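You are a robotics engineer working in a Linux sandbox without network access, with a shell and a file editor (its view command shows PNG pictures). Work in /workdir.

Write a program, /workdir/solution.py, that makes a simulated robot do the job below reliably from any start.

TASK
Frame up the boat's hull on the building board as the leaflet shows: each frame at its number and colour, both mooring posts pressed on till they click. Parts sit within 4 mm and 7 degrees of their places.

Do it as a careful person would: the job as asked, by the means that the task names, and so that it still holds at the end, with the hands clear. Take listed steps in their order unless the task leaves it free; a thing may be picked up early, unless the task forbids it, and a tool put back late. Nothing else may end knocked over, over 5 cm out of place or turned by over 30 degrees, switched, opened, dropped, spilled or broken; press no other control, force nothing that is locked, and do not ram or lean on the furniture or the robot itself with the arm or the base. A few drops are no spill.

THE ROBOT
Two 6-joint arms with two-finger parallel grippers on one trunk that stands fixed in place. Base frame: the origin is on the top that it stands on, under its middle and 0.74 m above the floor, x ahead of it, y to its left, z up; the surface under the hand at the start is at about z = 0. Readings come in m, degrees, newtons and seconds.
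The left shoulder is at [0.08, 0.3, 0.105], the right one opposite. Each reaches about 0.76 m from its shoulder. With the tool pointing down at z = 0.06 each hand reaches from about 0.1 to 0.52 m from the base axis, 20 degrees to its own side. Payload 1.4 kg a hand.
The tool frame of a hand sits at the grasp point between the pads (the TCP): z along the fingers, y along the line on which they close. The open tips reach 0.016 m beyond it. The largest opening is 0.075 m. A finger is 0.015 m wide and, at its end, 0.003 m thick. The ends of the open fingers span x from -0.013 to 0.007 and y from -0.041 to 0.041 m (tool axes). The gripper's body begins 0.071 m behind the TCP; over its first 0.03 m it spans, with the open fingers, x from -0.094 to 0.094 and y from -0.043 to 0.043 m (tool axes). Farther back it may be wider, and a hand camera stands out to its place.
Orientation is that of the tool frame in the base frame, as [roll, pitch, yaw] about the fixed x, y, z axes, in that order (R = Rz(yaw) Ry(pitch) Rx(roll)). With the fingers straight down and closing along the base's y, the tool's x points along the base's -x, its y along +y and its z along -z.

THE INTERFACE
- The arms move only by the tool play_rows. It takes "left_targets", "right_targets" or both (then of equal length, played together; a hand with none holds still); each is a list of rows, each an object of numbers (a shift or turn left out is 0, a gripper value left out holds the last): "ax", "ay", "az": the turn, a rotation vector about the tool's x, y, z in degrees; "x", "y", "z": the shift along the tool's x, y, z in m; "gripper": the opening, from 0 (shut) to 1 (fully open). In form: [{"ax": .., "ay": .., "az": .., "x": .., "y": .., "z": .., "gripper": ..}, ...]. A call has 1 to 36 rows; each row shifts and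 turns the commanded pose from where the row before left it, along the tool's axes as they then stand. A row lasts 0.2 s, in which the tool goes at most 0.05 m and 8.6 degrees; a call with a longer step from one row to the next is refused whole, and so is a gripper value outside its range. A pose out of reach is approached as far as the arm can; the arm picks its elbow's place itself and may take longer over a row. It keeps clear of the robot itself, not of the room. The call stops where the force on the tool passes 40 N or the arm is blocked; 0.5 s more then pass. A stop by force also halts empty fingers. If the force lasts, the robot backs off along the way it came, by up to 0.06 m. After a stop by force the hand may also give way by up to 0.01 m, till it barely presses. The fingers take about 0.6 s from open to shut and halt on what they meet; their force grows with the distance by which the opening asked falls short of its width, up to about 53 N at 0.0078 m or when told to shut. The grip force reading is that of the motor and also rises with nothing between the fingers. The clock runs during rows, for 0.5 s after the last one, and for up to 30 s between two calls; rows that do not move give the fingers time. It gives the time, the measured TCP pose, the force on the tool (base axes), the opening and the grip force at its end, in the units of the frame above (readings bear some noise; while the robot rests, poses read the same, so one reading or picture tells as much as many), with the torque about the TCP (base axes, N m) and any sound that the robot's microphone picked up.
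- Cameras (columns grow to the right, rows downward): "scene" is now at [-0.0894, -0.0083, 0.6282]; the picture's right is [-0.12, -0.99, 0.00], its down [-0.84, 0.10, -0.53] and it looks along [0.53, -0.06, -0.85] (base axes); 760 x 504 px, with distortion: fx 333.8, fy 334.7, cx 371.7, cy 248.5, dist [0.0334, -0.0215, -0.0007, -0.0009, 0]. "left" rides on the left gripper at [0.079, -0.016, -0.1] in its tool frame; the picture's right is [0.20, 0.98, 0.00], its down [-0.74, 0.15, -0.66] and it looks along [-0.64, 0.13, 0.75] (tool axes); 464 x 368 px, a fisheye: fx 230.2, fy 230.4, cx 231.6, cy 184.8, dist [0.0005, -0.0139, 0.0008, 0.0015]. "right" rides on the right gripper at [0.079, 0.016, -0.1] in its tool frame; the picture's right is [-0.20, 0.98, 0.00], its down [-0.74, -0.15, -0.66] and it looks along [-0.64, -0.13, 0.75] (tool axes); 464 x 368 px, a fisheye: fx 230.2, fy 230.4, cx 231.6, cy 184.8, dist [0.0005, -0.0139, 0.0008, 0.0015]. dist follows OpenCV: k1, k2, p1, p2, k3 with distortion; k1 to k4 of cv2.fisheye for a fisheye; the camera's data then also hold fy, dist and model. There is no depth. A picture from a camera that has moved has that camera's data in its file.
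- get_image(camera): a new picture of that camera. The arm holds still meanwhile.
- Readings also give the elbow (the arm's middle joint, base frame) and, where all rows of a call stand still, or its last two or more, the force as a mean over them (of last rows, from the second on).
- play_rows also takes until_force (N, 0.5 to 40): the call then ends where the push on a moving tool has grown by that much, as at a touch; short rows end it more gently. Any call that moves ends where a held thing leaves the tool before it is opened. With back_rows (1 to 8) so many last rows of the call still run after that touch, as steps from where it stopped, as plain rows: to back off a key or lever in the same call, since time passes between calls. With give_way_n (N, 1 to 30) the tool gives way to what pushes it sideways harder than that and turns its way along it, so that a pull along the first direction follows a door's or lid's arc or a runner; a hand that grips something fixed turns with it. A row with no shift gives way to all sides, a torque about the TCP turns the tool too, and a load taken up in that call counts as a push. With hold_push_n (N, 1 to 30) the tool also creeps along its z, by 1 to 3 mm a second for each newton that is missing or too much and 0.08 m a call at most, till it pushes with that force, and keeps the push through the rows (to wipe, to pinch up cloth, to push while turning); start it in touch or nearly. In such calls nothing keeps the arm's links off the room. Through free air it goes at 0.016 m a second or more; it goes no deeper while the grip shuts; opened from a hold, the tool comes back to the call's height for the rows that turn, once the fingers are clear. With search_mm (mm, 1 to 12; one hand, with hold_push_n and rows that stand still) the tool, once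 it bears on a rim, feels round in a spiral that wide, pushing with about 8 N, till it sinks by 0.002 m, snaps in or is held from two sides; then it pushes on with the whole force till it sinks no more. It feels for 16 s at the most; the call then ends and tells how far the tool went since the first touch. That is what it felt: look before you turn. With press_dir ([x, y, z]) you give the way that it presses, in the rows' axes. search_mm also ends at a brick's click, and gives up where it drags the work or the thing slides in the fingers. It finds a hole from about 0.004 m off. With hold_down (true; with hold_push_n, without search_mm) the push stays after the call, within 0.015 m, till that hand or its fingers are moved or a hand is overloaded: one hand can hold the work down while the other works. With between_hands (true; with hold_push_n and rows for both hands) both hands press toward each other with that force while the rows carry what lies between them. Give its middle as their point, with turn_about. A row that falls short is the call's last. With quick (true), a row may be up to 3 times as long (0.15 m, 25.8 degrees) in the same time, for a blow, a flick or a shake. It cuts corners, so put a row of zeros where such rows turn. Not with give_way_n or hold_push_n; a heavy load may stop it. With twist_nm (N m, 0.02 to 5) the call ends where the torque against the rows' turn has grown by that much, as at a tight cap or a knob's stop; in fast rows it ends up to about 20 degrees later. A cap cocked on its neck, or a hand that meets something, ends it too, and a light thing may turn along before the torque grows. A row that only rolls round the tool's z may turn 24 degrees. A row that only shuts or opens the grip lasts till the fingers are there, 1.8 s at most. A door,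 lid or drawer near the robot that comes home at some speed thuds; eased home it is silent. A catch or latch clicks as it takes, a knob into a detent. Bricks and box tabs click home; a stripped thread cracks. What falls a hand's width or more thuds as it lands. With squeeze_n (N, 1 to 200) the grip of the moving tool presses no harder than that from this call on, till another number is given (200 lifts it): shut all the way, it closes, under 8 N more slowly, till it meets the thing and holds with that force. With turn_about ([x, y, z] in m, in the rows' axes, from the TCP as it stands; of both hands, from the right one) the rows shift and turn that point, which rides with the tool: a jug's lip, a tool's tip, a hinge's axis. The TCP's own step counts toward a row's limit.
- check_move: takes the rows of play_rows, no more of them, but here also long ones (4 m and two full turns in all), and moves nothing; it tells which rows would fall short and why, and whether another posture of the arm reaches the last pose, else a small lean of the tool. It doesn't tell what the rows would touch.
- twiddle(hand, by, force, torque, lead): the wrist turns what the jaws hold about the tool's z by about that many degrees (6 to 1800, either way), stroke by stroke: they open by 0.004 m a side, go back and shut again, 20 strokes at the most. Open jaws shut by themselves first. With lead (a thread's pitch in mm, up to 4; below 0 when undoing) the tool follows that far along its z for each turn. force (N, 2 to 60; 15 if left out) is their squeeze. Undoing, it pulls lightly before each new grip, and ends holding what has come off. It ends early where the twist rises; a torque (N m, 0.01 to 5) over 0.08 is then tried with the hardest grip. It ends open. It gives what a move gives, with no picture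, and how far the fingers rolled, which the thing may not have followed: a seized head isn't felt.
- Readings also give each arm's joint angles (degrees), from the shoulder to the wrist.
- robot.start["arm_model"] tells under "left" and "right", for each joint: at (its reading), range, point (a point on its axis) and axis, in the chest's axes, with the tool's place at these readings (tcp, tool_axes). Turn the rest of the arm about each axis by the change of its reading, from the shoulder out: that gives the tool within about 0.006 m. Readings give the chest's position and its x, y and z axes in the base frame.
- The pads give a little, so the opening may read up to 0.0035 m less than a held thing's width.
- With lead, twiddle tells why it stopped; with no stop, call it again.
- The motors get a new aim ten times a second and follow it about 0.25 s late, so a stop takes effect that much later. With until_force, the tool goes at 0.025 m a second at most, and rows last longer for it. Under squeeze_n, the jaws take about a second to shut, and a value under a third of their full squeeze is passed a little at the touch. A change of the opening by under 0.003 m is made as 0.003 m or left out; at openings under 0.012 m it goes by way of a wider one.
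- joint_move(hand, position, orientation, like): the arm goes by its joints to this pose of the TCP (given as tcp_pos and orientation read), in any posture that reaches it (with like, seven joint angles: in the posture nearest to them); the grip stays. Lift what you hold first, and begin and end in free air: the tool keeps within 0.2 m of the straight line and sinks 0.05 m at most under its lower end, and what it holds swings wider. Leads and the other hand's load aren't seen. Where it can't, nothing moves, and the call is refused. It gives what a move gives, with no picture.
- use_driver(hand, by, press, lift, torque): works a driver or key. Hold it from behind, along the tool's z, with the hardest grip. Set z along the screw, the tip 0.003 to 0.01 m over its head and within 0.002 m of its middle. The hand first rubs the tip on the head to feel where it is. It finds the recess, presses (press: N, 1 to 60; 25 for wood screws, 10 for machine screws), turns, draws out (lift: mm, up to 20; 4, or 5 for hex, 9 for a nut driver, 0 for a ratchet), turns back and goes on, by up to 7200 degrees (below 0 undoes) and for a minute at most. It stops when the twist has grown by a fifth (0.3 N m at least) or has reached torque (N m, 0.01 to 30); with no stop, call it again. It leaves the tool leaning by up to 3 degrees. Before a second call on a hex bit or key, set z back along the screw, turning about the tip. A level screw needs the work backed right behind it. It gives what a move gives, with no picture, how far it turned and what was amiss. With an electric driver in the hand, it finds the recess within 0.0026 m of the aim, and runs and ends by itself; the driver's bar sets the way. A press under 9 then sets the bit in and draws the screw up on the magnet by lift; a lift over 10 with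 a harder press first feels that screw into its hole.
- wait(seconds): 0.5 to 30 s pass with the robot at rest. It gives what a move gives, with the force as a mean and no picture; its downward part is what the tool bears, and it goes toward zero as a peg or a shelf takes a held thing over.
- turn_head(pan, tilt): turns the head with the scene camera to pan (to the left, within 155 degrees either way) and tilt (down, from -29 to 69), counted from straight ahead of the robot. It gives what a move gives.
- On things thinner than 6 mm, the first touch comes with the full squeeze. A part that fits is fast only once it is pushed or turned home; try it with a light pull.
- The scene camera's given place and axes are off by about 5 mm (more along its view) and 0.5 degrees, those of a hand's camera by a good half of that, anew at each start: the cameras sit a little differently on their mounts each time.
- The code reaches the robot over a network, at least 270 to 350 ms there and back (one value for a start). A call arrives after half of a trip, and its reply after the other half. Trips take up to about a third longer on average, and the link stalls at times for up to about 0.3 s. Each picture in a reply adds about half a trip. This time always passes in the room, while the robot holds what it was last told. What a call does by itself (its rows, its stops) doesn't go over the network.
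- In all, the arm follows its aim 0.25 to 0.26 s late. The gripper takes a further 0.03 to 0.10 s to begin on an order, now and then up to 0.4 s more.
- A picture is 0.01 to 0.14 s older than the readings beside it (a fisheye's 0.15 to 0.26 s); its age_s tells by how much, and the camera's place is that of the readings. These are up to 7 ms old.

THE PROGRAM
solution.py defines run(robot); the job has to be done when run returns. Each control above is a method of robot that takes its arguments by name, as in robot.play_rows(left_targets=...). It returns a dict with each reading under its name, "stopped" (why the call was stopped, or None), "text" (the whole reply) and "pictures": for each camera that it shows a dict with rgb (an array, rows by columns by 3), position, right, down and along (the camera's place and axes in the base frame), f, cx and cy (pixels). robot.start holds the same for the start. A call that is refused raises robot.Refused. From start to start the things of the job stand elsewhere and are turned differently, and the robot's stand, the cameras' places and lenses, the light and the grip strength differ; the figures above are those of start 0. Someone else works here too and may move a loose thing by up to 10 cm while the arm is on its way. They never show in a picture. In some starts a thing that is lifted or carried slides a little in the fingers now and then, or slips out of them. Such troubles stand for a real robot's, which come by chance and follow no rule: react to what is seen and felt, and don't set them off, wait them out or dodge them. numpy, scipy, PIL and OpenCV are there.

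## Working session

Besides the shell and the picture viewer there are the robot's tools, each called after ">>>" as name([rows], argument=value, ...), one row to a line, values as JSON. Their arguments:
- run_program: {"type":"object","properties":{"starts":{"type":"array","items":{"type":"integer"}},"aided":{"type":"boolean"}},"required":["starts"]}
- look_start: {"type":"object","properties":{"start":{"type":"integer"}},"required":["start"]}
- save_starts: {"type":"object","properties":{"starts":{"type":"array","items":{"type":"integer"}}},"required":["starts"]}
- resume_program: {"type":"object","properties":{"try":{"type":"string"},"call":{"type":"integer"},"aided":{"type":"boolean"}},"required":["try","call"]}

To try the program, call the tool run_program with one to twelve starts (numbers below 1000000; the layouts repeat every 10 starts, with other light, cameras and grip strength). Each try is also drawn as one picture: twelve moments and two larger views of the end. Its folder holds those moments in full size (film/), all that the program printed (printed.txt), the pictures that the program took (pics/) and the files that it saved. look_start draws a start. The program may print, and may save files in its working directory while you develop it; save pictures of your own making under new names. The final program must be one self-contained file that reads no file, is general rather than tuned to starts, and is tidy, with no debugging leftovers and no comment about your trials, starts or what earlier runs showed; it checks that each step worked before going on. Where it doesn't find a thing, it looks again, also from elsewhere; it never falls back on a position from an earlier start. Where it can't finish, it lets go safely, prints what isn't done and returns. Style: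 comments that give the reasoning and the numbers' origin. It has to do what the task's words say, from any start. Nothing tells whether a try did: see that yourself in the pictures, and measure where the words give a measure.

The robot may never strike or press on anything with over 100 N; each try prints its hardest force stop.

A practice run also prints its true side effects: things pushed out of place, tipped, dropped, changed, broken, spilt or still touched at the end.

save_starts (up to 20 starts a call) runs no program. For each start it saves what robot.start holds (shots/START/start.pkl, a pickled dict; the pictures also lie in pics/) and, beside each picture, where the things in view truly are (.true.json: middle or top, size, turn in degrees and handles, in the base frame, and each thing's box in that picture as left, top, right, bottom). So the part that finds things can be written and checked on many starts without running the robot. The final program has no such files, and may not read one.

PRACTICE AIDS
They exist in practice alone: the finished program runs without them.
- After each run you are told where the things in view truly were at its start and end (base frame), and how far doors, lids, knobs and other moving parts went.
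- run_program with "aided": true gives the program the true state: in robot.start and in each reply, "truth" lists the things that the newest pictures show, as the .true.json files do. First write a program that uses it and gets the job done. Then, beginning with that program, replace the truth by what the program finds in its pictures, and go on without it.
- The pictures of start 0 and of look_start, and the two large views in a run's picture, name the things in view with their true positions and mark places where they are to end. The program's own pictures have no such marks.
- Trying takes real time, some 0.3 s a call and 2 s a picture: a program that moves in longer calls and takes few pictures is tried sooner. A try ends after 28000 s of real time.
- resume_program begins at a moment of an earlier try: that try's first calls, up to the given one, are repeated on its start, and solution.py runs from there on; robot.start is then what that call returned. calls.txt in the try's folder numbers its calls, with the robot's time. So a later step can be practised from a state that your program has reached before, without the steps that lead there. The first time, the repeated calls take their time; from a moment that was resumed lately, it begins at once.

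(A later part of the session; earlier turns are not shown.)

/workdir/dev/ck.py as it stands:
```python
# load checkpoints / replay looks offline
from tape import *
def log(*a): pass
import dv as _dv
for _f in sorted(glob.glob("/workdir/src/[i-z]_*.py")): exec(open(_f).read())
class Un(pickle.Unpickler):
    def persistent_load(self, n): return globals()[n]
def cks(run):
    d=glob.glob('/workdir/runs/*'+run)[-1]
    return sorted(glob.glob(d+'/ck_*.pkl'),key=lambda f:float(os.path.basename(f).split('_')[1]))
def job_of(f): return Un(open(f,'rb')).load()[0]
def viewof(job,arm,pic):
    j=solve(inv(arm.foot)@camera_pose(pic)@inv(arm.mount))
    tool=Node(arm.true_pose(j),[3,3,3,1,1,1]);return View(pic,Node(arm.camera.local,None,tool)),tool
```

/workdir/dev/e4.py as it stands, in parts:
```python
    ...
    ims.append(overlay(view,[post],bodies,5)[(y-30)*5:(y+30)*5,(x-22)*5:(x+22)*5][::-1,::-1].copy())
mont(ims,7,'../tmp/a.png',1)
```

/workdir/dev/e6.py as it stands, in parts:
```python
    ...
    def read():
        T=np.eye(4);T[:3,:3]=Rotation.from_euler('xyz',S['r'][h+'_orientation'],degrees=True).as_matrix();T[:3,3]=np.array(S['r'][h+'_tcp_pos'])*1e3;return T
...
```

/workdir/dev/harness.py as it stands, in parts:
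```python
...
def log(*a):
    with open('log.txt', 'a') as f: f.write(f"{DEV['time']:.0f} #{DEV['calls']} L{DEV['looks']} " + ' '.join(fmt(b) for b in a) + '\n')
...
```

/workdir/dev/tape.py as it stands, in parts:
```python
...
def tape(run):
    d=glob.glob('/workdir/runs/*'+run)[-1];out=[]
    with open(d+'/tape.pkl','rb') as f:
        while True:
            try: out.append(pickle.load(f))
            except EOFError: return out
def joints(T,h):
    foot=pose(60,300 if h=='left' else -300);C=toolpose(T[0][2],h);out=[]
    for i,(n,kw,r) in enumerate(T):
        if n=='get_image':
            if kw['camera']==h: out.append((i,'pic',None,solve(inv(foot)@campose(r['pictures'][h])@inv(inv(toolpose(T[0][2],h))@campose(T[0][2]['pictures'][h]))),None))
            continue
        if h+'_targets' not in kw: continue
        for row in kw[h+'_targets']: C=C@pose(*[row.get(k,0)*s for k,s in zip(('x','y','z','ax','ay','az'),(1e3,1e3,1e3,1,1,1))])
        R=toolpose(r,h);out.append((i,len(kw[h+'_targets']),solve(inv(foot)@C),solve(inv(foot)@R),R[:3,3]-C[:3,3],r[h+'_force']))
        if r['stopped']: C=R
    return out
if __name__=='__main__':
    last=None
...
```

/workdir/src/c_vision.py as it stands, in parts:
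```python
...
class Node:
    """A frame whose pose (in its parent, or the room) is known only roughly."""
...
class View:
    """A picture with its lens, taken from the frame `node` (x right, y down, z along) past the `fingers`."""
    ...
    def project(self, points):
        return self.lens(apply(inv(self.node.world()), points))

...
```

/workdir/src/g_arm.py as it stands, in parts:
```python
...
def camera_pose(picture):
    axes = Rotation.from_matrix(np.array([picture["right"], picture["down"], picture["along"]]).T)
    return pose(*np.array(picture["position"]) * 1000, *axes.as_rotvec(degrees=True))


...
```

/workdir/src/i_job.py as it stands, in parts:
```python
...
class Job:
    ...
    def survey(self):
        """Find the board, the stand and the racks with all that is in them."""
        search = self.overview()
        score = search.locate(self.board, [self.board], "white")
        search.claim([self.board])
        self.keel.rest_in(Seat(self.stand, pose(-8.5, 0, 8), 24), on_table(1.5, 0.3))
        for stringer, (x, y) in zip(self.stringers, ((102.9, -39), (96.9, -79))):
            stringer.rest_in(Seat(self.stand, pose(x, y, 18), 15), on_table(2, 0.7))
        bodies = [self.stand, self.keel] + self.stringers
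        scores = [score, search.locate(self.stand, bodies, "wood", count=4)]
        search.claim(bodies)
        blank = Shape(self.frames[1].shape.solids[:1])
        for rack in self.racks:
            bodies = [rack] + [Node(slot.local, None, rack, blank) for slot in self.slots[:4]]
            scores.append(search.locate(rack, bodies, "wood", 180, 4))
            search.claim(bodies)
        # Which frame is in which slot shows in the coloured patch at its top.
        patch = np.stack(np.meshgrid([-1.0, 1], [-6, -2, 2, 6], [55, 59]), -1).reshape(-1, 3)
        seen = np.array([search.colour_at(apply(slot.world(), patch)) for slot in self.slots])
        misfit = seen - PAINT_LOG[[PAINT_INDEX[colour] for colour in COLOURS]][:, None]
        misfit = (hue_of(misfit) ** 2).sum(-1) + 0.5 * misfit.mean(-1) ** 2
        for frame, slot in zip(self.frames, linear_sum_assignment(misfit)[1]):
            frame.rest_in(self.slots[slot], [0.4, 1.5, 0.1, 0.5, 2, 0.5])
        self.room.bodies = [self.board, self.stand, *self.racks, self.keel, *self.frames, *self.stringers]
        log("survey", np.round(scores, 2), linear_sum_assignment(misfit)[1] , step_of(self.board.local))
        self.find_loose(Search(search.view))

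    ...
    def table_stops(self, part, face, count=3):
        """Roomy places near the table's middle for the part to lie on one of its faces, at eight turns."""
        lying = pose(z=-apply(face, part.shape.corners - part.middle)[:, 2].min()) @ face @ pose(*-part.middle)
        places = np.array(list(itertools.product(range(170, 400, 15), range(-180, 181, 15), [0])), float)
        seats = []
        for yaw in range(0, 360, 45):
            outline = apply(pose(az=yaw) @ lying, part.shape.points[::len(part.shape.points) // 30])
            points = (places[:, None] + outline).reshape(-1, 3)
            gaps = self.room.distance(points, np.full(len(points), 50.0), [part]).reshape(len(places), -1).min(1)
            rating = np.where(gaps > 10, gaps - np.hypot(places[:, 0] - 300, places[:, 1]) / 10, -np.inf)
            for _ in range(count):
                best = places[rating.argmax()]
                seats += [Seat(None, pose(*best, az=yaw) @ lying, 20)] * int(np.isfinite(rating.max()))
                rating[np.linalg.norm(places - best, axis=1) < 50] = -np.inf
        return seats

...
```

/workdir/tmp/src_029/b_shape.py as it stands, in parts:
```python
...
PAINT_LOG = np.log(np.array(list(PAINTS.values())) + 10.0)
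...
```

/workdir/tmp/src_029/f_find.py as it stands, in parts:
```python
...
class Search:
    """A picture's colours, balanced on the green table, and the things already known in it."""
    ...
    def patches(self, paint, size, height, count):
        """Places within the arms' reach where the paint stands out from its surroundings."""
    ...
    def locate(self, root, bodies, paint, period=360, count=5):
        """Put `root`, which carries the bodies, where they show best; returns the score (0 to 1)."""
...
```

```bash
cd /workdir; for r in 30 33 35 37; do echo == $r; grep -h "MISHAP\|CRASH\|COLLECTED\|TEXT\|found\|survey" runs/030_start$r/log.txt | cut -c1-170; done; python3 - <<'E'
import glob
for r in (30,33,37):
    print('==',r);out=[]
    for l in open(f'/workdir/runs/030_start{r}/log.txt'):
        if 'PLAN' in l: w=l.split('PLAN')[1].split('[');plan=w[0].split();n=pk=0;t0=int(l.split()[0]);pr=w[1].split(']')[1].strip()
        if 'STUCK' in l:n+=1
        if 'peck' in l or 'hover' in l: pk+=1
        if 'RESULT' in l: print(' '.join(plan),pr,'t',int(l.split()[0])-t0,'st',n,'pk',pk,l[l.index('['):].strip())
E
```

```text
== 30
13 #4 L0 survey [0.81 0.86 0.66 0.64] [6 0 2 4 7 3 5 1] [441.6 -54.4 -0.0 0.0 0.0 -90.1]
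13 #4 L0 found foredeck 0.83 [547.9 -397.6 -99.2]
13 #4 L0 found afterdeck 0.85 [342.8 315.5 -84.1]
13 #4 L0 found servo bed 0.72 [421.8 -485.0 104.3]
13 #4 L0 found motor bed 0.81 [268.9 -536.3 109.1]
13 #4 L0 found ballast saddle 0.83 [435.0 -554.3 63.5]
13 #4 L0 found first post 0.72 [552.3 386.0 -0.1]
13 #4 L0 found second post 0.71 [385.3 399.9 -0.4]
1039 #562 L208   TEXT ['heard: snap']
1145 #612 L223   TEXT ['heard: snap']
== 33
13 #4 L0 survey [0.79 0.88 0.71 0.63] [5 3 1 7 4 0 6 2] [502.5 4.3 0.0 0.0 -0.0 -89.8]
13 #4 L0 found foredeck 0.83 [588.4 -349.1 -121.7]
13 #4 L0 found afterdeck 0.86 [528.0 333.8 -73.8]
13 #4 L0 found servo bed 0.77 [454.3 -411.7 95.2]
13 #4 L0 found motor bed 0.83 [368.1 -491.8 61.0]
13 #4 L0 found ballast saddle 0.90 [448.7 -474.9 57.0]
13 #4 L0 found first post 0.74 [491.5 443.6 -0.0]
13 #4 L0 found second post 0.53 [378.3 430.9 0.0]
1116 #581 L210 found first post 0.75 [491.9 444.2 -0.0]
1116 #581 L210 found second post 0.72 [377.7 429.5 0.0]
1209 #624 L227   TEXT ['heard: snap']
1320 #678 L244   TEXT ['heard: snap']
== 35
13 #4 L0 survey [0.33 0.86 0.69 0.65] [5 0 2 7 4 3 6 1] [812.8 -109.9 -0.0 0.0 -0.0 21.0]
13 #4 L0 found foredeck 0.80 [623.3 -349.9 -82.7]
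13 #4 L0 found afterdeck 0.84 [602.1 350.8 -98.8]
13 #4 L0 found servo bed 0.76 [432.0 -474.8 93.4]
13 #4 L0 found motor bed 0.75 [307.2 -439.6 117.0]
13 #4 L0 found ballast saddle 0.88 [535.6 -435.8 13.6]
13 #4 L0 found first post 0.68 [393.6 420.4 0.2]
13 #4 L0 found second post 0.66 [376.2 453.4 0.5]
32 #8 L0   TEXT ['left hand out of reach, approached as far as the arm can: row 3 (row 3: joint 4 at its end (1 is at the shoulder); short by 0.03 m and 4.0 degrees)']
32 #8 L0 CRASH Traceback (most recent call last):
== 37
13 #4 L0 survey [0.74 0.84 0.71 0.67] [6 0 2 4 7 3 5 1] [447.0 -56.5 0.0 0.0 -0.0 -90.2]
13 #4 L0 found foredeck 0.84 [422.4 -390.4 -85.1]
13 #4 L0 found afterdeck 0.87 [460.4 286.0 -55.4]
13 #4 L0 found servo bed 0.75 [309.8 -526.4 61.7]
13 #4 L0 found motor bed 0.76 [149.9 -502.3 98.1]
13 #4 L0 found ballast saddle 0.89 [447.3 -481.1 77.1]
13 #4 L0 found first post 0.72 [542.2 378.4 0.2]
13 #4 L0 found second post 0.72 [441.8 387.7 -0.1]
848 #451 L163   TEXT ['heard: thud', 'stopped in row 6 (right hand): the held thing left the tool; the commanded pose is now the measured one']
848 #451 L163 MISHAP the foredeck slipped out of the fingers
874 #463 L163 COLLECTED 0 foredeck [442.1 -313.0 30.0] 3
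978 #518 L182   TEXT ['heard: snap']
1077 #568 L197   TEXT ['heard: snap']
== 30
keel right home 15 0.73 t 49 st 0 pk 5 [-0.14 -0.11 -0.02 0.03 -0.23 -0.01]
frame 8 right home 20 4.27 t 48 st 0 pk 4 [0.13 0.07 -0.17 -0.27 0.04 -0.10]
frame 1 left home 35 2.86 t 56 st 0 pk 4 [0.05 0.47 -0.10 -0.28 -0.17 -0.83]
frame 5 left home 40 2.55 t 55 st 0 pk 6 [0.06 -0.11 0.34 0.06 0.05 -0.06]
frame 2 right home 35 1.84 t 62 st 1 pk 5 [0.21 0.07 -0.27 -0.29 0.22 -0.07]
frame 4 right home 25 1.26 t 49 st 0 pk 6 [0.32 -0.41 -0.25 -0.32 0.14 -0.19]
frame 3 right home 25 1.22 t 51 st 0 pk 6 [0.42 -0.05 -0.57 -0.33 -0.06 -0.02]
frame 6 right home 15 1.28 t 46 st 0 pk 5 [0.34 -0.01 -0.06 0.06 0.07 -0.05]
frame 7 right home 20 1.22 t 65 st 5 pk 6 [0.11 0.23 -0.44 -0.07 0.07 0.11]
ballast saddle right home 15 3.30 t 50 st 0 pk 4 [-0.8 -1.1 -0.8 -0.6 -0.6 0.0]
servo bed right home 25 2.85 t 51 st 0 pk 4 [0.5 -1.5 -1.0 -0.5 -0.1 -0.3]
motor bed right home 25 1.21 t 71 st 1 pk 8 [-1.0 -0.8 -0.8 1.3 -0.7 0.1]
first stringer left home 20 0.73 t 60 st 0 pk 4 [-0.3 0.9 -0.9 -1.8 -0.4 0.4]
second stringer right home 25 0.74 t 92 st 0 pk 11 [0.3 2.2 -2.3 2.3 0.2 0.5]
foredeck right home 30 1.98 t 75 st 1 pk 6 [0.4 -1.0 0.3 0.6 0.1 -1.4]
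afterdeck left home 25 0.80 t 53 st 0 pk 2 [0.05 -0.25 -0.08 0.55 0.09 0.70]
first post left home 30 2.59 t 51 st 0 pk 3 [0.11 -0.29 0.06 0.23 0.72 0.00]
second post left stop 25 10.14 t 34 st 0 pk 0 [-0.8 -1.3 0.0 0.0 -0.0 0.0]
second post right home 20 2.35 t 71 st 0 pk 5 [0.0 0.1 0.0 0.2 1.1 -0.0]
== 33
keel left home 35 1.26 t 81 st 3 pk 10 [-0.04 -0.14 -0.04 -0.19 0.37 0.03]
frame 3 right stop 20 11.95 t 61 st 0 pk 4 [-0.07 0.27 -0.42 -0.06 0.03 -0.32]
frame 3 right home 40 3.81 t 45 st 0 pk 4 [0.18 0.26 -0.26 -0.50 -0.10 -0.43]
frame 1 left home 35 5.85 t 63 st 0 pk 5 [-0.05 0.39 -0.20 -0.36 -0.21 -0.53]
frame 2 left home 55 6.43 t 52 st 0 pk 5 [0.38 0.03 -0.25 -0.26 0.02 -0.48]
frame 8 right home 20 3.35 t 64 st 0 pk 5 [0.36 0.04 -0.03 0.02 -0.15 -0.30]
frame 4 right home 35 2.08 t 53 st 0 pk 4 [0.06 -0.04 0.24 0.33 -0.10 -0.31]
frame 6 right home 25 1.12 t 59 st 0 pk 7 [-0.07 0.21 -0.23 0.06 0.05 -0.19]
frame 5 right home 30 1.48 t 56 st 0 pk 5 [0.10 -0.15 -0.30 -0.20 0.00 -0.48]
frame 7 right home 20 1.33 t 49 st 0 pk 4 [0.15 0.46 -0.26 0.22 0.10 -0.38]
servo bed right stop 0 12.07 t 31 st 0 pk 0 [0.08 0.48 0.00 0.00 0.00 0.09]
servo bed left home 30 4.34 t 65 st 0 pk 5 [0.5 0.7 -0.6 -0.4 1.0 0.2]
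ballast saddle right home 30 5.98 t 65 st 0 pk 4 [-0.2 -1.3 -0.9 -0.5 -0.1 -0.1]
motor bed right home 40 4.38 t 70 st 0 pk 7 [-1.1 -0.9 -0.7 0.9 -0.8 0.3]
first stringer left home 20 0.83 t 61 st 0 pk 5 [0.0 1.1 -3.5 -1.6 0.3 0.4]
second stringer left home 35 3.51 t 50 st 0 pk 6 [-0.0 -0.3 -1.2 -0.4 -0.2 0.1]
foredeck right home 45 2.51 t 59 st 0 pk 3 [0.8 -0.4 -0.4 0.3 0.5 -1.7]
afterdeck left home 25 1.42 t 58 st 0 pk 3 [-0.77 -0.32 -0.25 0.34 -0.61 0.95]
first post left home 10 2.08 t 99 st 2 pk 8 [-0.07 -0.17 -0.45 -0.16 -0.35 -0.00]
second post left stop 5 10.86 t 33 st 0 pk 0 [0.67 -0.60 0.00 0.00 0.00 -0.00]
second post right home 30 2.65 t 78 st 0 pk 6 [0.02 0.10 0.31 -0.10 -0.23 -0.00]
== 37
keel left home 35 1.18 t 60 st 0 pk 5 [-0.28 -0.23 -0.08 -0.06 0.00 -0.03]
frame 1 left home 40 4.51 t 43 st 0 pk 3 [-0.11 0.19 -0.05 -0.40 -0.09 -0.29]
frame 5 left home 40 2.59 t 44 st 0 pk 2 [-0.00 -0.23 -0.08 -0.17 -0.01 -0.17]
frame 8 right home 30 2.27 t 55 st 0 pk 4 [-0.12 0.26 0.02 0.03 0.07 -0.70]
frame 2 right home 35 1.86 t 76 st 1 pk 11 [0.51 0.39 -0.73 -0.13 0.07 -0.06]
frame 3 right home 30 0.98 t 52 st 0 pk 4 [0.43 0.01 -0.44 -0.33 -0.22 -0.06]
frame 4 right home 25 1.22 t 46 st 0 pk 4 [0.39 -0.25 0.16 -0.06 -0.26 -0.16]
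frame 6 right home 20 1.23 t 53 st 1 pk 5 [0.36 0.22 -0.00 -0.06 -0.01 -0.35]
frame 7 right home 20 1.22 t 43 st 0 pk 3 [0.29 0.26 -0.44 0.16 -0.18 -0.13]
ballast saddle right home 25 3.34 t 58 st 0 pk 4 [0.5 -1.2 -1.1 -0.3 0.4 -0.6]
servo bed right home 25 2.56 t 51 st 0 pk 3 [0.41 -0.96 -0.82 -0.01 0.38 -0.53]
motor bed right home 30 1.06 t 57 st 0 pk 5 [-0.8 -0.5 -0.7 1.3 -1.0 -0.1]
first stringer left home 20 0.73 t 65 st 0 pk 6 [-0.2 0.2 -0.8 -1.5 -0.6 0.1]
second stringer right home 25 0.73 t 67 st 0 pk 6 [0.2 1.9 -1.1 2.0 0.1 0.3]
afterdeck left home 25 1.00 t 54 st 0 pk 2 [-0.2 0.0 -0.3 -0.0 -0.2 1.5]
first post left home 30 2.73 t 55 st 0 pk 4 [-0.06 -0.24 0.48 0.20 0.24 0.00]
second post left stop 5 9.30 t 29 st 0 pk 0 [0.00 0.03 0.00 -0.00 0.00 0.00]
second post right home 25 1.56 t 70 st 0 pk 5 [-0.01 -0.18 -0.16 0.12 0.48 0.00]
```

View /workdir/runs/030_start33/film.png

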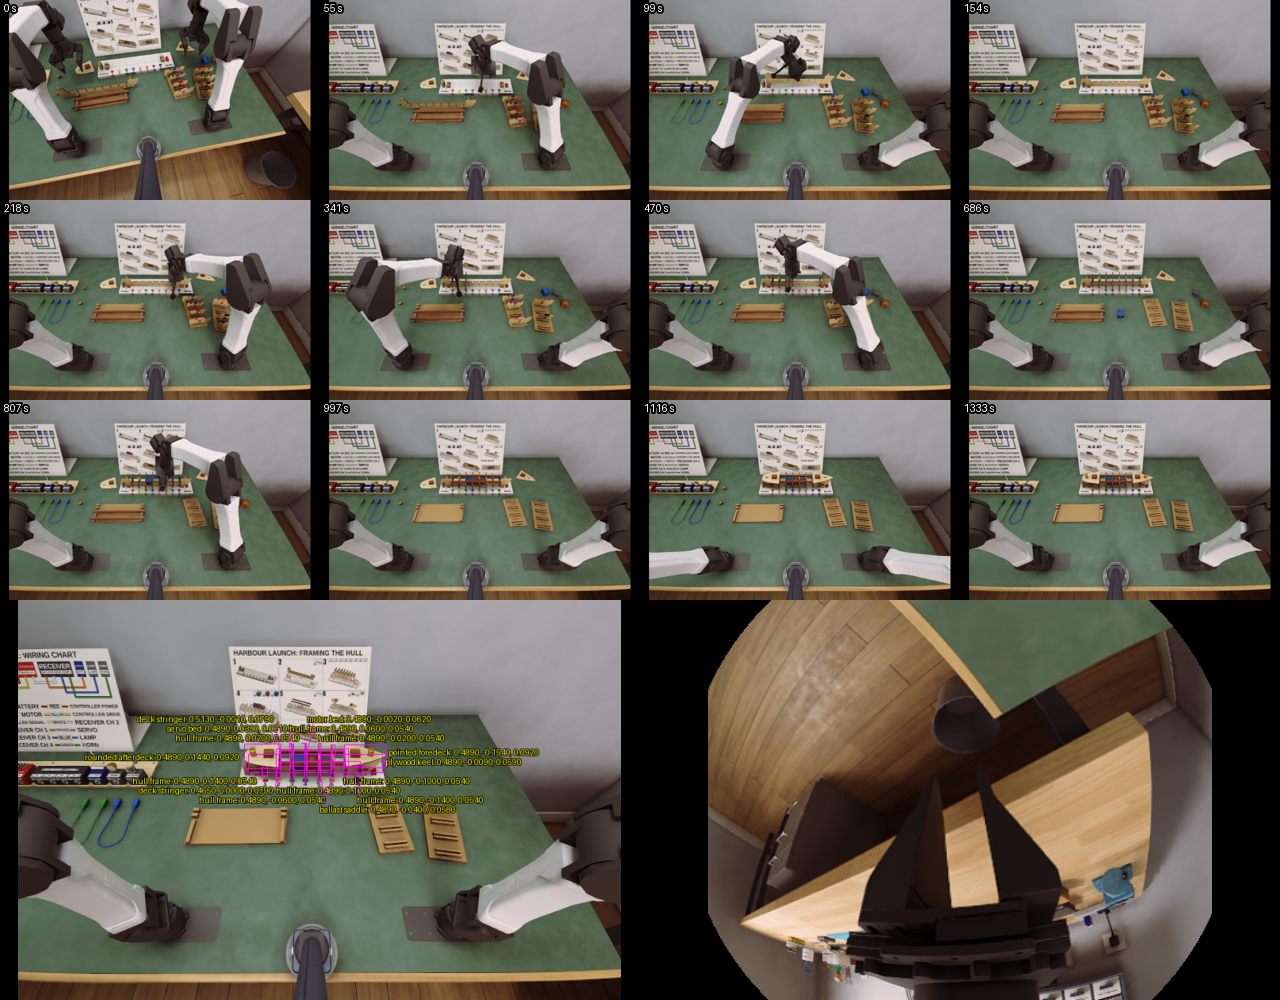

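```bash
cd /workdir; ls runs/030_start35/pics; python3 - <<'E'
import cv2,glob
f=sorted(glob.glob('runs/030_start35/pics/*scene.png'))[-1]
im=cv2.imread(f);cv2.imwrite('tmp/a.png',cv2.resize(im,None,fx=1.5,fy=1.5));print(im[150:200:5,330:420:15].reshape(-1,3)[::3].tolist())
E
for r in 41 42 48 49; do echo == $r; grep -h "MISHAP\|CRASH\|COLLECTED\|NO GRIP\|survey\|DROP" runs/030_start$r/log.txt | cut -d' ' -f4- | grep -v COLLECTED| tr '\n' ';' | cut -c1-700; done
```

```text
000_left.json
000_left.png
000_right.json
000_right.png
000_scene.json
000_scene.png
006_scene.json
006_scene.png
[[104, 125, 138], [140, 149, 162], [174, 180, 191], [161, 166, 179], [180, 185, 198], [182, 189, 199], [174, 182, 193], [181, 189, 202], [175, 184, 195], [50, 59, 87], [88, 114, 134], [61, 86, 108], [131, 147, 159], [80, 93, 108], [142, 151, 161], [171, 178, 191], [113, 124, 131], [162, 168, 178], [45, 59, 54], [42, 55, 52]]
== 41
survey [0.72 0.73 0.69 0.61] [5 0 2 7 4 3 6 1] [489.5 3.9 0.0 0.0 -0.0 -89.4];DROP frame 2 (44.18,-0.00,0.00);DROP frame 1 (44.15,-0.00,0.00);DROP frame 3 (103.62,-2.99,-8.61);DROP frame 4 (42.16,-0.00,0.00);DROP frame 5 (63.58,-0.00,-0.00);DROP frame 6 (80.52,0.60,8.82);DROP ballast saddle (58.43,-0.00,0.00);DROP servo bed (34.36,0.00,-0.00);DROP first post (33.03,0.00,-0.00);DROP second post (62.39,0.00,0.00);DROP foredeck (63.53,0.00,-0.00);MISHAP the foredeck is not where it was seen;DROP first stringer (95.00,-0.41,-11.01);DROP keel (20.78,0.00,0.00);
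== 42
survey [0.76 0.77 0.68 0.66] [5 0 2 7 4 3 6 1] [493.1 -5.0 -0.0 0.0 -0.0 -89.8];DROP frame 4 (65.20,-0.00,-0.00);DROP frame 5 (47.86,0.00,0.00);DROP frame 3 (60.15,-0.00,0.00);DROP frame 8 (35.11,-0.00,-0.00);DROP frame 7 (44.70,-0.00,-0.00);MISHAP the fingers did not close on the frame 7 as they should;DROP frame 2 (39.42,0.00,0.00);MISHAP the fingers did not close on the frame 2 as they should;DROP servo bed (52.57,-0.00,-0.00);DROP motor bed (35.38,0.00,-0.00);DROP first post (81.16,13.01,14.87);DROP second post (60.80,0.00,-0.00);DROP afterdeck (59.26,0.00,0.00);DROP second stringer (62.69,1.35,5.78);DROP keel (51.57,-0.00,-0.00);
== 48
survey [0.75 0.74 0.70 0.61] [5 0 2 7 4 3 6 1] [427.1 153.0 -0.0 -0.0 -0.0 -89.9];DROP frame 5 (52.46,0.00,0.00);DROP frame 3 (76.47,-21.09,-0.76);DROP frame 4 (38.93,0.00,0.00);DROP frame 6 (57.42,-0.00,-0.00);DROP frame 8 (54.33,0.00,-0.00);DROP frame 7 (102.22,-0.22,47.93);DROP motor bed (107.35,-23.39,9.61);DROP ballast saddle (62.06,-0.00,0.00);DROP first post (20.00,-0.00,0.00);DROP second post (21.61,0.00,0.00);DROP afterdeck (16.41,-0.00,-0.00);DROP first stringer (35.49,-0.00,0.00);DROP keel (66.94,0.00,0.00);
== 49
survey [0.80 0.86 0.70 0.64] [6 0 2 4 7 3 5 1] [484.3 -4.3 -0.0 -0.0 0.0 -90.0];DROP frame 7 (33.45,-0.00,-0.00);DROP frame 6 (36.68,-0.00,0.00);DROP frame 3 (56.72,0.00,-0.00);DROP frame 8 (37.66,0.00,0.00);DROP frame 4 (85.98,14.54,29.13);DROP frame 5 (52.12,0.00,0.00);DROP motor bed (68.50,16.86,2.87);DROP servo bed (24.69,-0.00,0.00);DROP first post (44.79,0.00,0.00);DROP second post (30.86,0.00,0.00);DROP foredeck (45.38,0.00,0.00);DROP first stringer (23.23,0.00,0.00);DROP keel (97.29,-5.01,18.96);
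```

View /workdir/tmp/a.png

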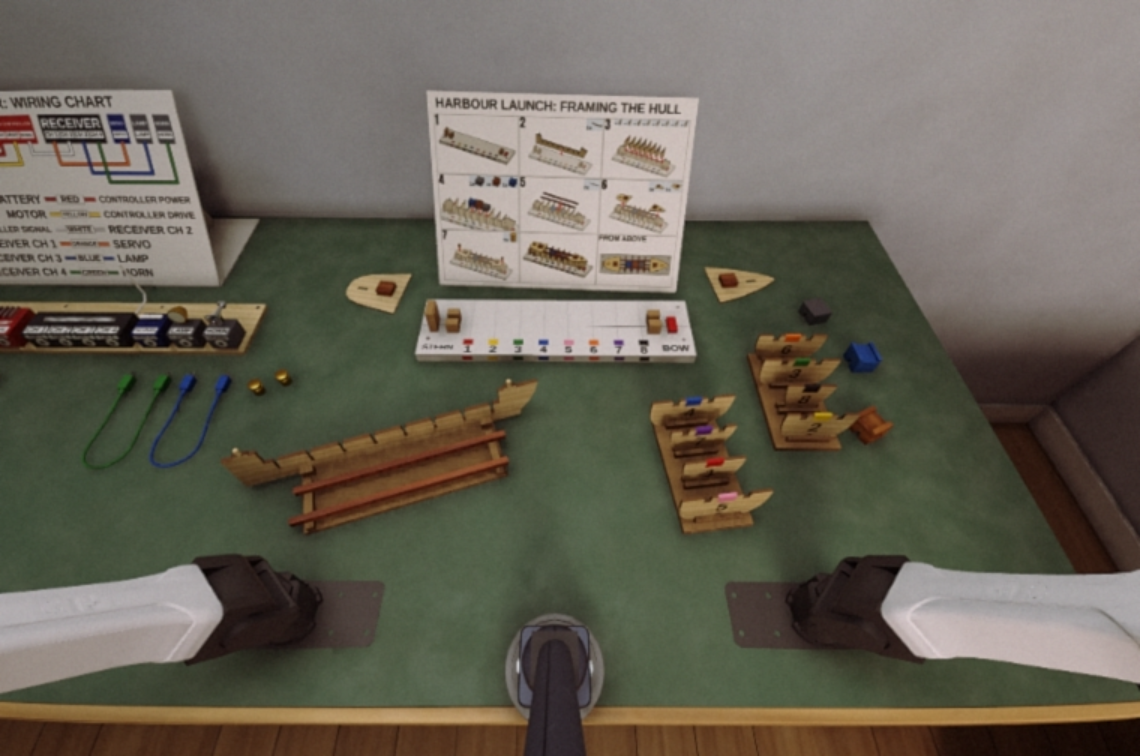

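```bash
cd /workdir/dev; cat tape.py; cat > s35.py <<'E'
from ck import *
def ov(run):
    d=glob.glob('/workdir/runs/*'+run)[-1]
    with open(d+'/tape.pkl','rb') as f:
        while True:
            n,kw,r=pickle.load(f)
            if n=='get_image' and kw['camera']=='scene': return r['pictures']['scene']
if __name__=='__main__':
  for run in ('030_start35','030_start33'):
    p=ov(run);s=Search(View(p,Node(camera_pose(p))))
    print([x.round().tolist() for x in s.patches('white',230,30,8)])
    print(s.logs[215:228:4,350:400:20].reshape(-1,3).mean(0)-PAINT_LOG[1], s.maps[1][205:230:4,350:400:20].mean())
    cv2.imwrite(f'../tmp/w{run[-2:]}.png',np.hstack([s.maps[1]*255,s.maps[0]*255]))
  cv2.imwrite('../tmp/a.png',np.vstack([cv2.imread(f'../tmp/w{k}.png') for k in (35,33)]))
E
python3 s35.py
```

```text
from dv import *
def tape(run):
    d=glob.glob('/workdir/runs/*'+run)[-1];out=[]
    with open(d+'/tape.pkl','rb') as f:
        while True:
            try: out.append(pickle.load(f))
            except EOFError: return out
def joints(T,h):
    foot=pose(60,300 if h=='left' else -300);C=toolpose(T[0][2],h);out=[]
    for i,(n,kw,r) in enumerate(T):
        if n=='get_image':
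            if kw['camera']==h: out.append((i,'pic',None,solve(inv(foot)@campose(r['pictures'][h])@inv(inv(toolpose(T[0][2],h))@campose(T[0][2]['pictures'][h]))),None))
            continue
        if h+'_targets' not in kw: continue
        for row in kw[h+'_targets']: C=C@pose(*[row.get(k,0)*s for k,s in zip(('x','y','z','ax','ay','az'),(1e3,1e3,1e3,1,1,1))])
        R=toolpose(r,h);out.append((i,len(kw[h+'_targets']),solve(inv(foot)@C),solve(inv(foot)@R),R[:3,3]-C[:3,3],r[h+'_force']))
        if r['stopped']: C=R
    return out
if __name__=='__main__':
    last=None
    for o in joints(tape(sys.argv[1]),sys.argv[2]):
        if int(sys.argv[3])<=o[0]<=int(sys.argv[4]):
            if o[1]=='pic': print('     pic moved',o[3]-last[3]) if abs(o[3]-last[3]).max()>0.12 else 0
            else: print(o[0],o[1],o[2].round(0),'dcmd',o[2]-last[2],'lag',o[3]-o[2],o[4].round(1),o[5])
        if o[1]!='pic': last=o
[[620.0, -764.0, 0.0], [758.0, -119.0, 0.0], [704.0, 742.0, 0.0], [758.0, -680.0, 0.0], [50.0, -515.0, 0.0], [44.0, 490.0, 0.0], [497.0, -38.0, 0.0], [758.0, 142.0, 0.0]]
[0.08 0.08 0.09] 0.9993154
[[53.0, -506.0, 0.0], [758.0, -779.0, 0.0], [497.0, -20.0, 0.0], [758.0, 178.0, 0.0], [677.0, 709.0, 0.0], [68.0, 487.0, 0.0], [596.0, -800.0, 0.0], [758.0, -71.0, 0.0]]
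[-0.   -0.06 -0.09] 0.9544419[ WARN:0@0.800] global loadsave.cpp:1063 imwrite_ Unsupported depth image for selected encoder is fallbacked to CV_8U.
```

View /workdir/tmp/a.png

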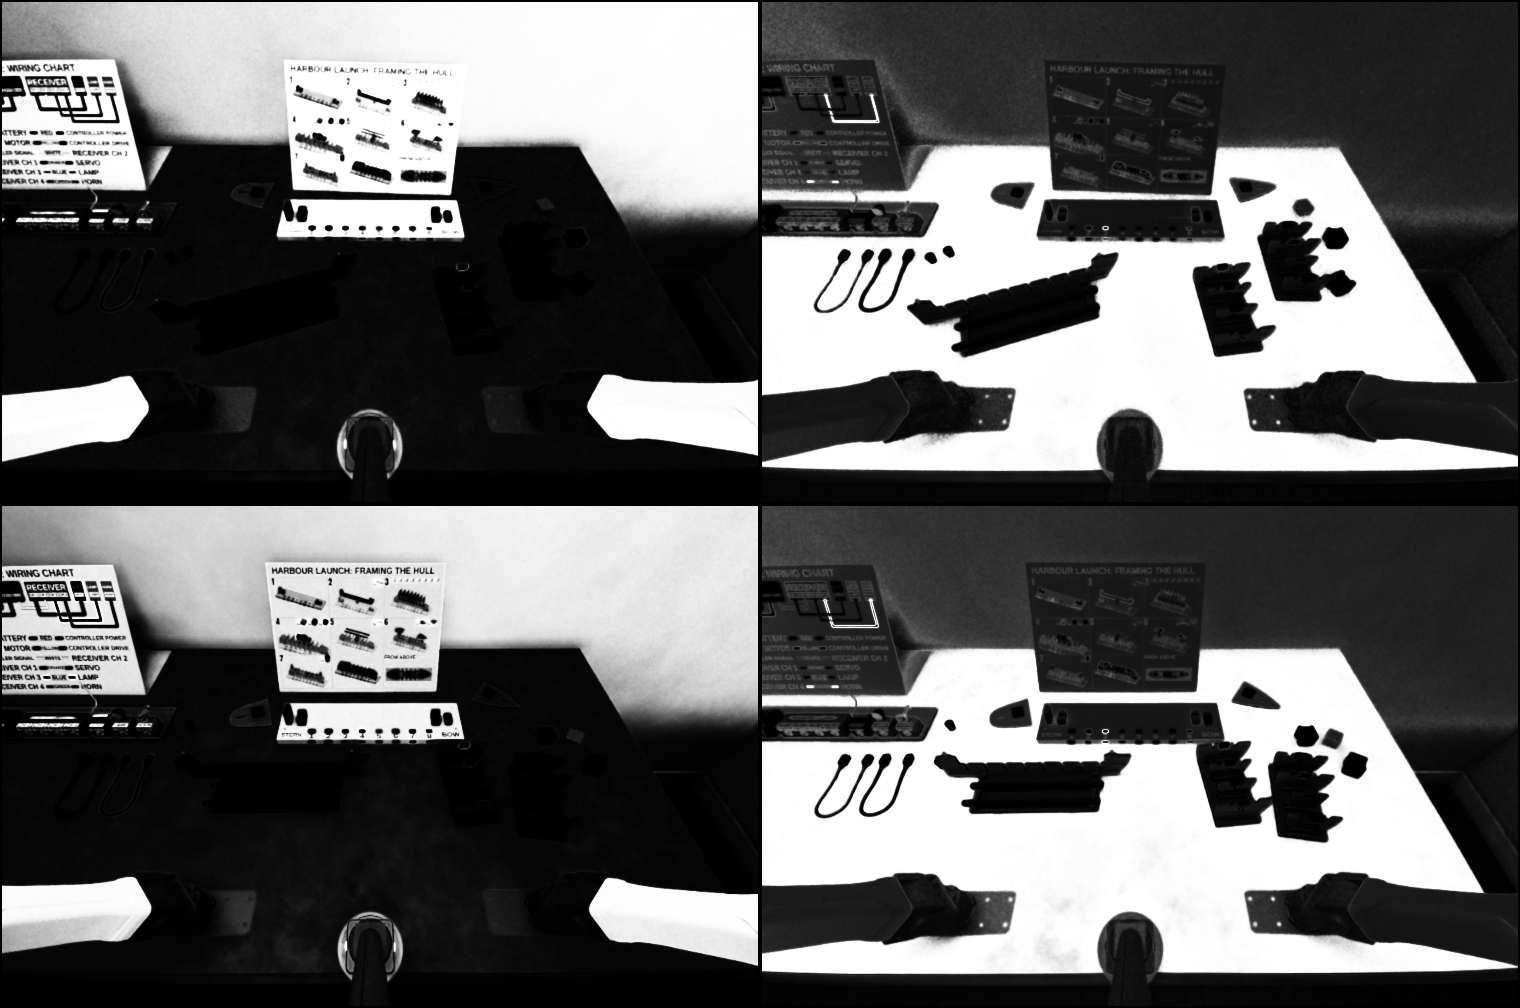

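```bash
cd /workdir; python3 - <<'E'
def sub(f,a,b,n=1):
    s=open(f).read(); assert s.count(a)==n,(f,a,s.count(a)); open(f,'w').write(s.replace(a,b))
sub('src/f_find.py','''        for _ in range(count):
            best = np.unravel''','''        rating[(np.hypot(x - 80, np.abs(y) - 300) > 660) | (x < 40)] = -1
        for _ in range(count):
            best = np.unravel''')
sub('src/i_job.py','search.locate(self.board, [self.board], "white")','search.locate(self.board, [self.board], "white", count=10)')
E
cd dev; cat > dr.py <<'E'
from ck import *
def load(run,n):
    job,part,place,views,scene,call=Un(open(f'/workdir/runs/{run}/drop_{n}.pkl','rb')).load()
    for v in views+[scene]*(scene is not None): v.rgb=v.rgb.astype(np.float32);v.smooth=cv2.GaussianBlur(v.rgb,(0,0),0.6)
    return job,part,place,views,scene,call
def crop(v,place,r=80,sc=1.25,im=None):
    c=v.project(place);im=(255*(v.rgb[...,::-1]/255)**0.75).astype(np.uint8) if im is None else im
    return cv2.warpAffine(im,np.array([[sc,0,sc*(r-c[0])],[0,sc,sc*(r-c[1])]]),(int(2*r*sc),)*2,flags=cv2.INTER_CUBIC)
def alld(runs=(41,42,48,49,37)):
    for r in runs:
        for n in range(14):
            if os.path.exists(f'/workdir/runs/030_start{r}/drop_{n}.pkl'): yield f'030_start{r}',n
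def mont(tiles,cols,f='../tmp/a.png'):
    tiles=tiles+[tiles[0]*0]*(-len(tiles)%cols)
    cv2.imwrite(f,np.vstack([np.hstack(tiles[k:k+cols]) for k in range(0,len(tiles),cols)]))
if __name__=='__main__':
    T=[]
    for run,n in alld():
        job,part,place,views,scene,call=load(run,n)
        if ('frame' in part.name)!=(sys.argv[1]=='f'): continue
        for v in (views+views)[:3][::2]:
            t=crop(v,place,95 if 'keel' not in part.name and 'str' not in part.name else 190,1.05 if 'keel' not in part.name and 'str' not in part.name else 0.525);cv2.putText(t,f'{run[-2:]}.{n} {part.name[:7]}',(2,12),0,0.45,(0,255,255),1);T.append(t)
    mont(T,8)
E
python3 dr.py f
```

```text
(no output)
```

View /workdir/tmp/a.png

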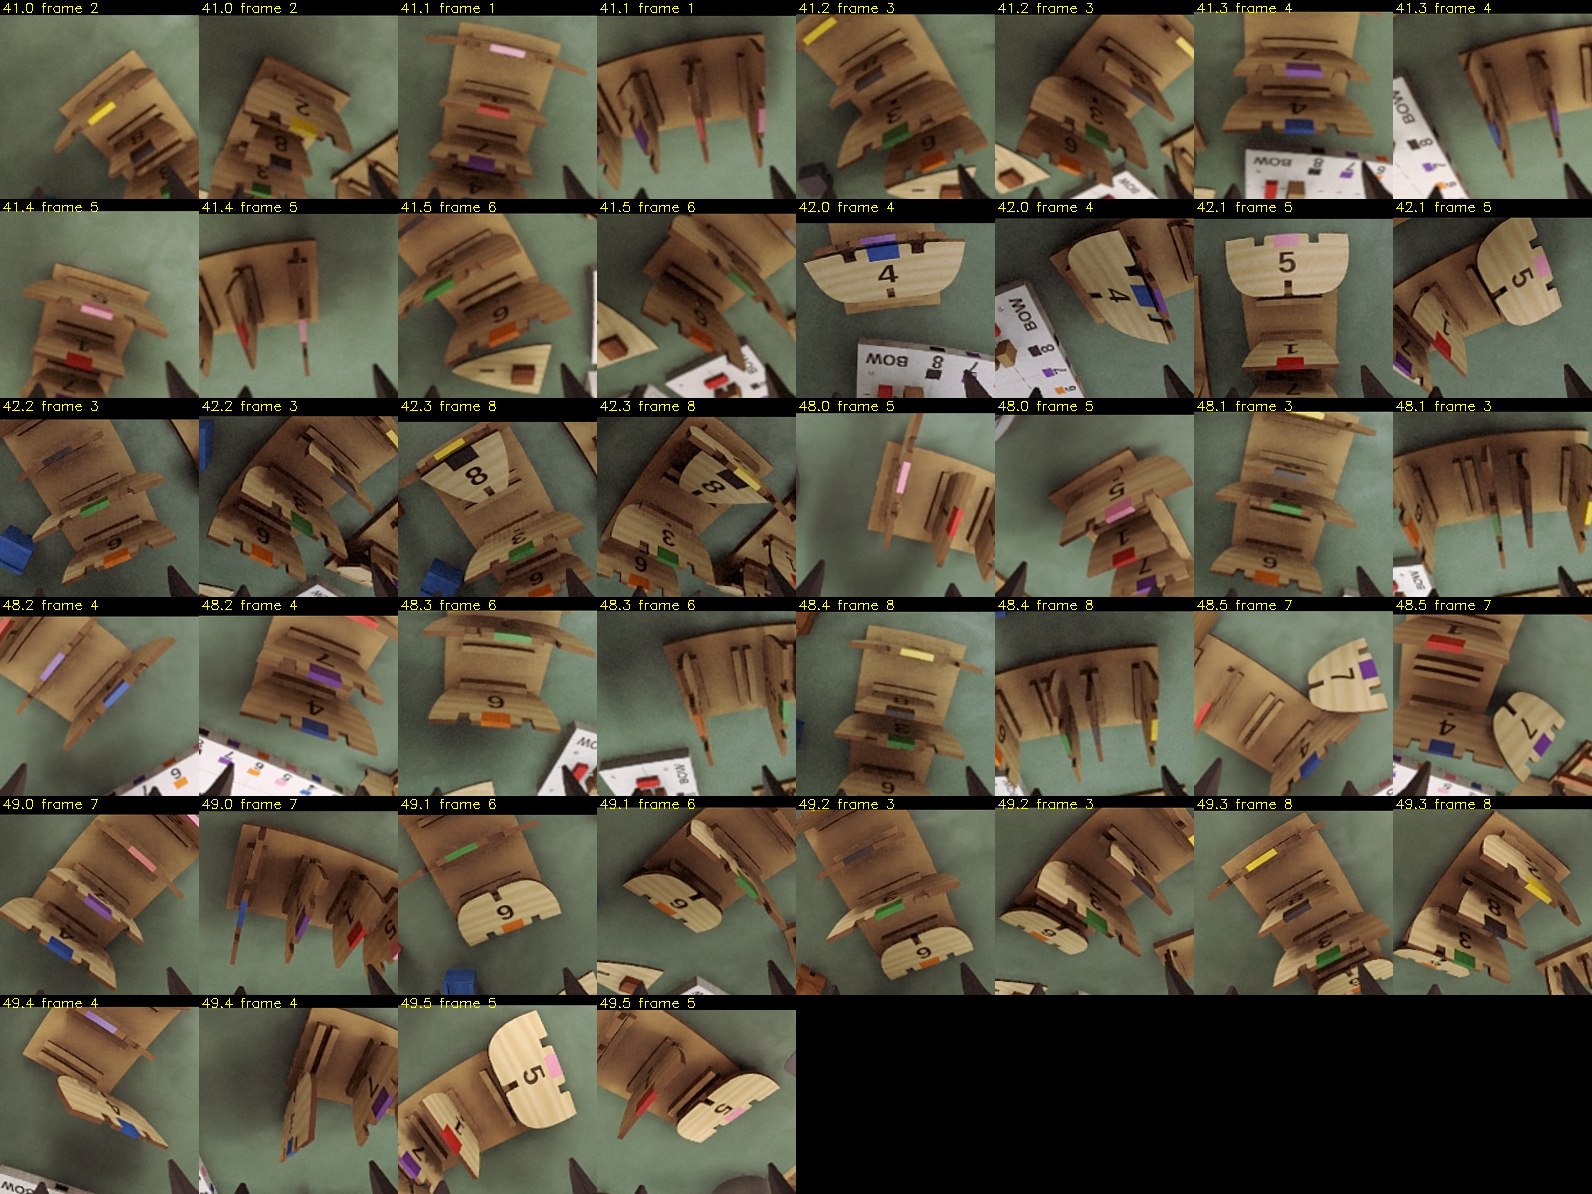

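```bash
cd /workdir/dev; python3 dr.py o
```

```text
(no output)
```

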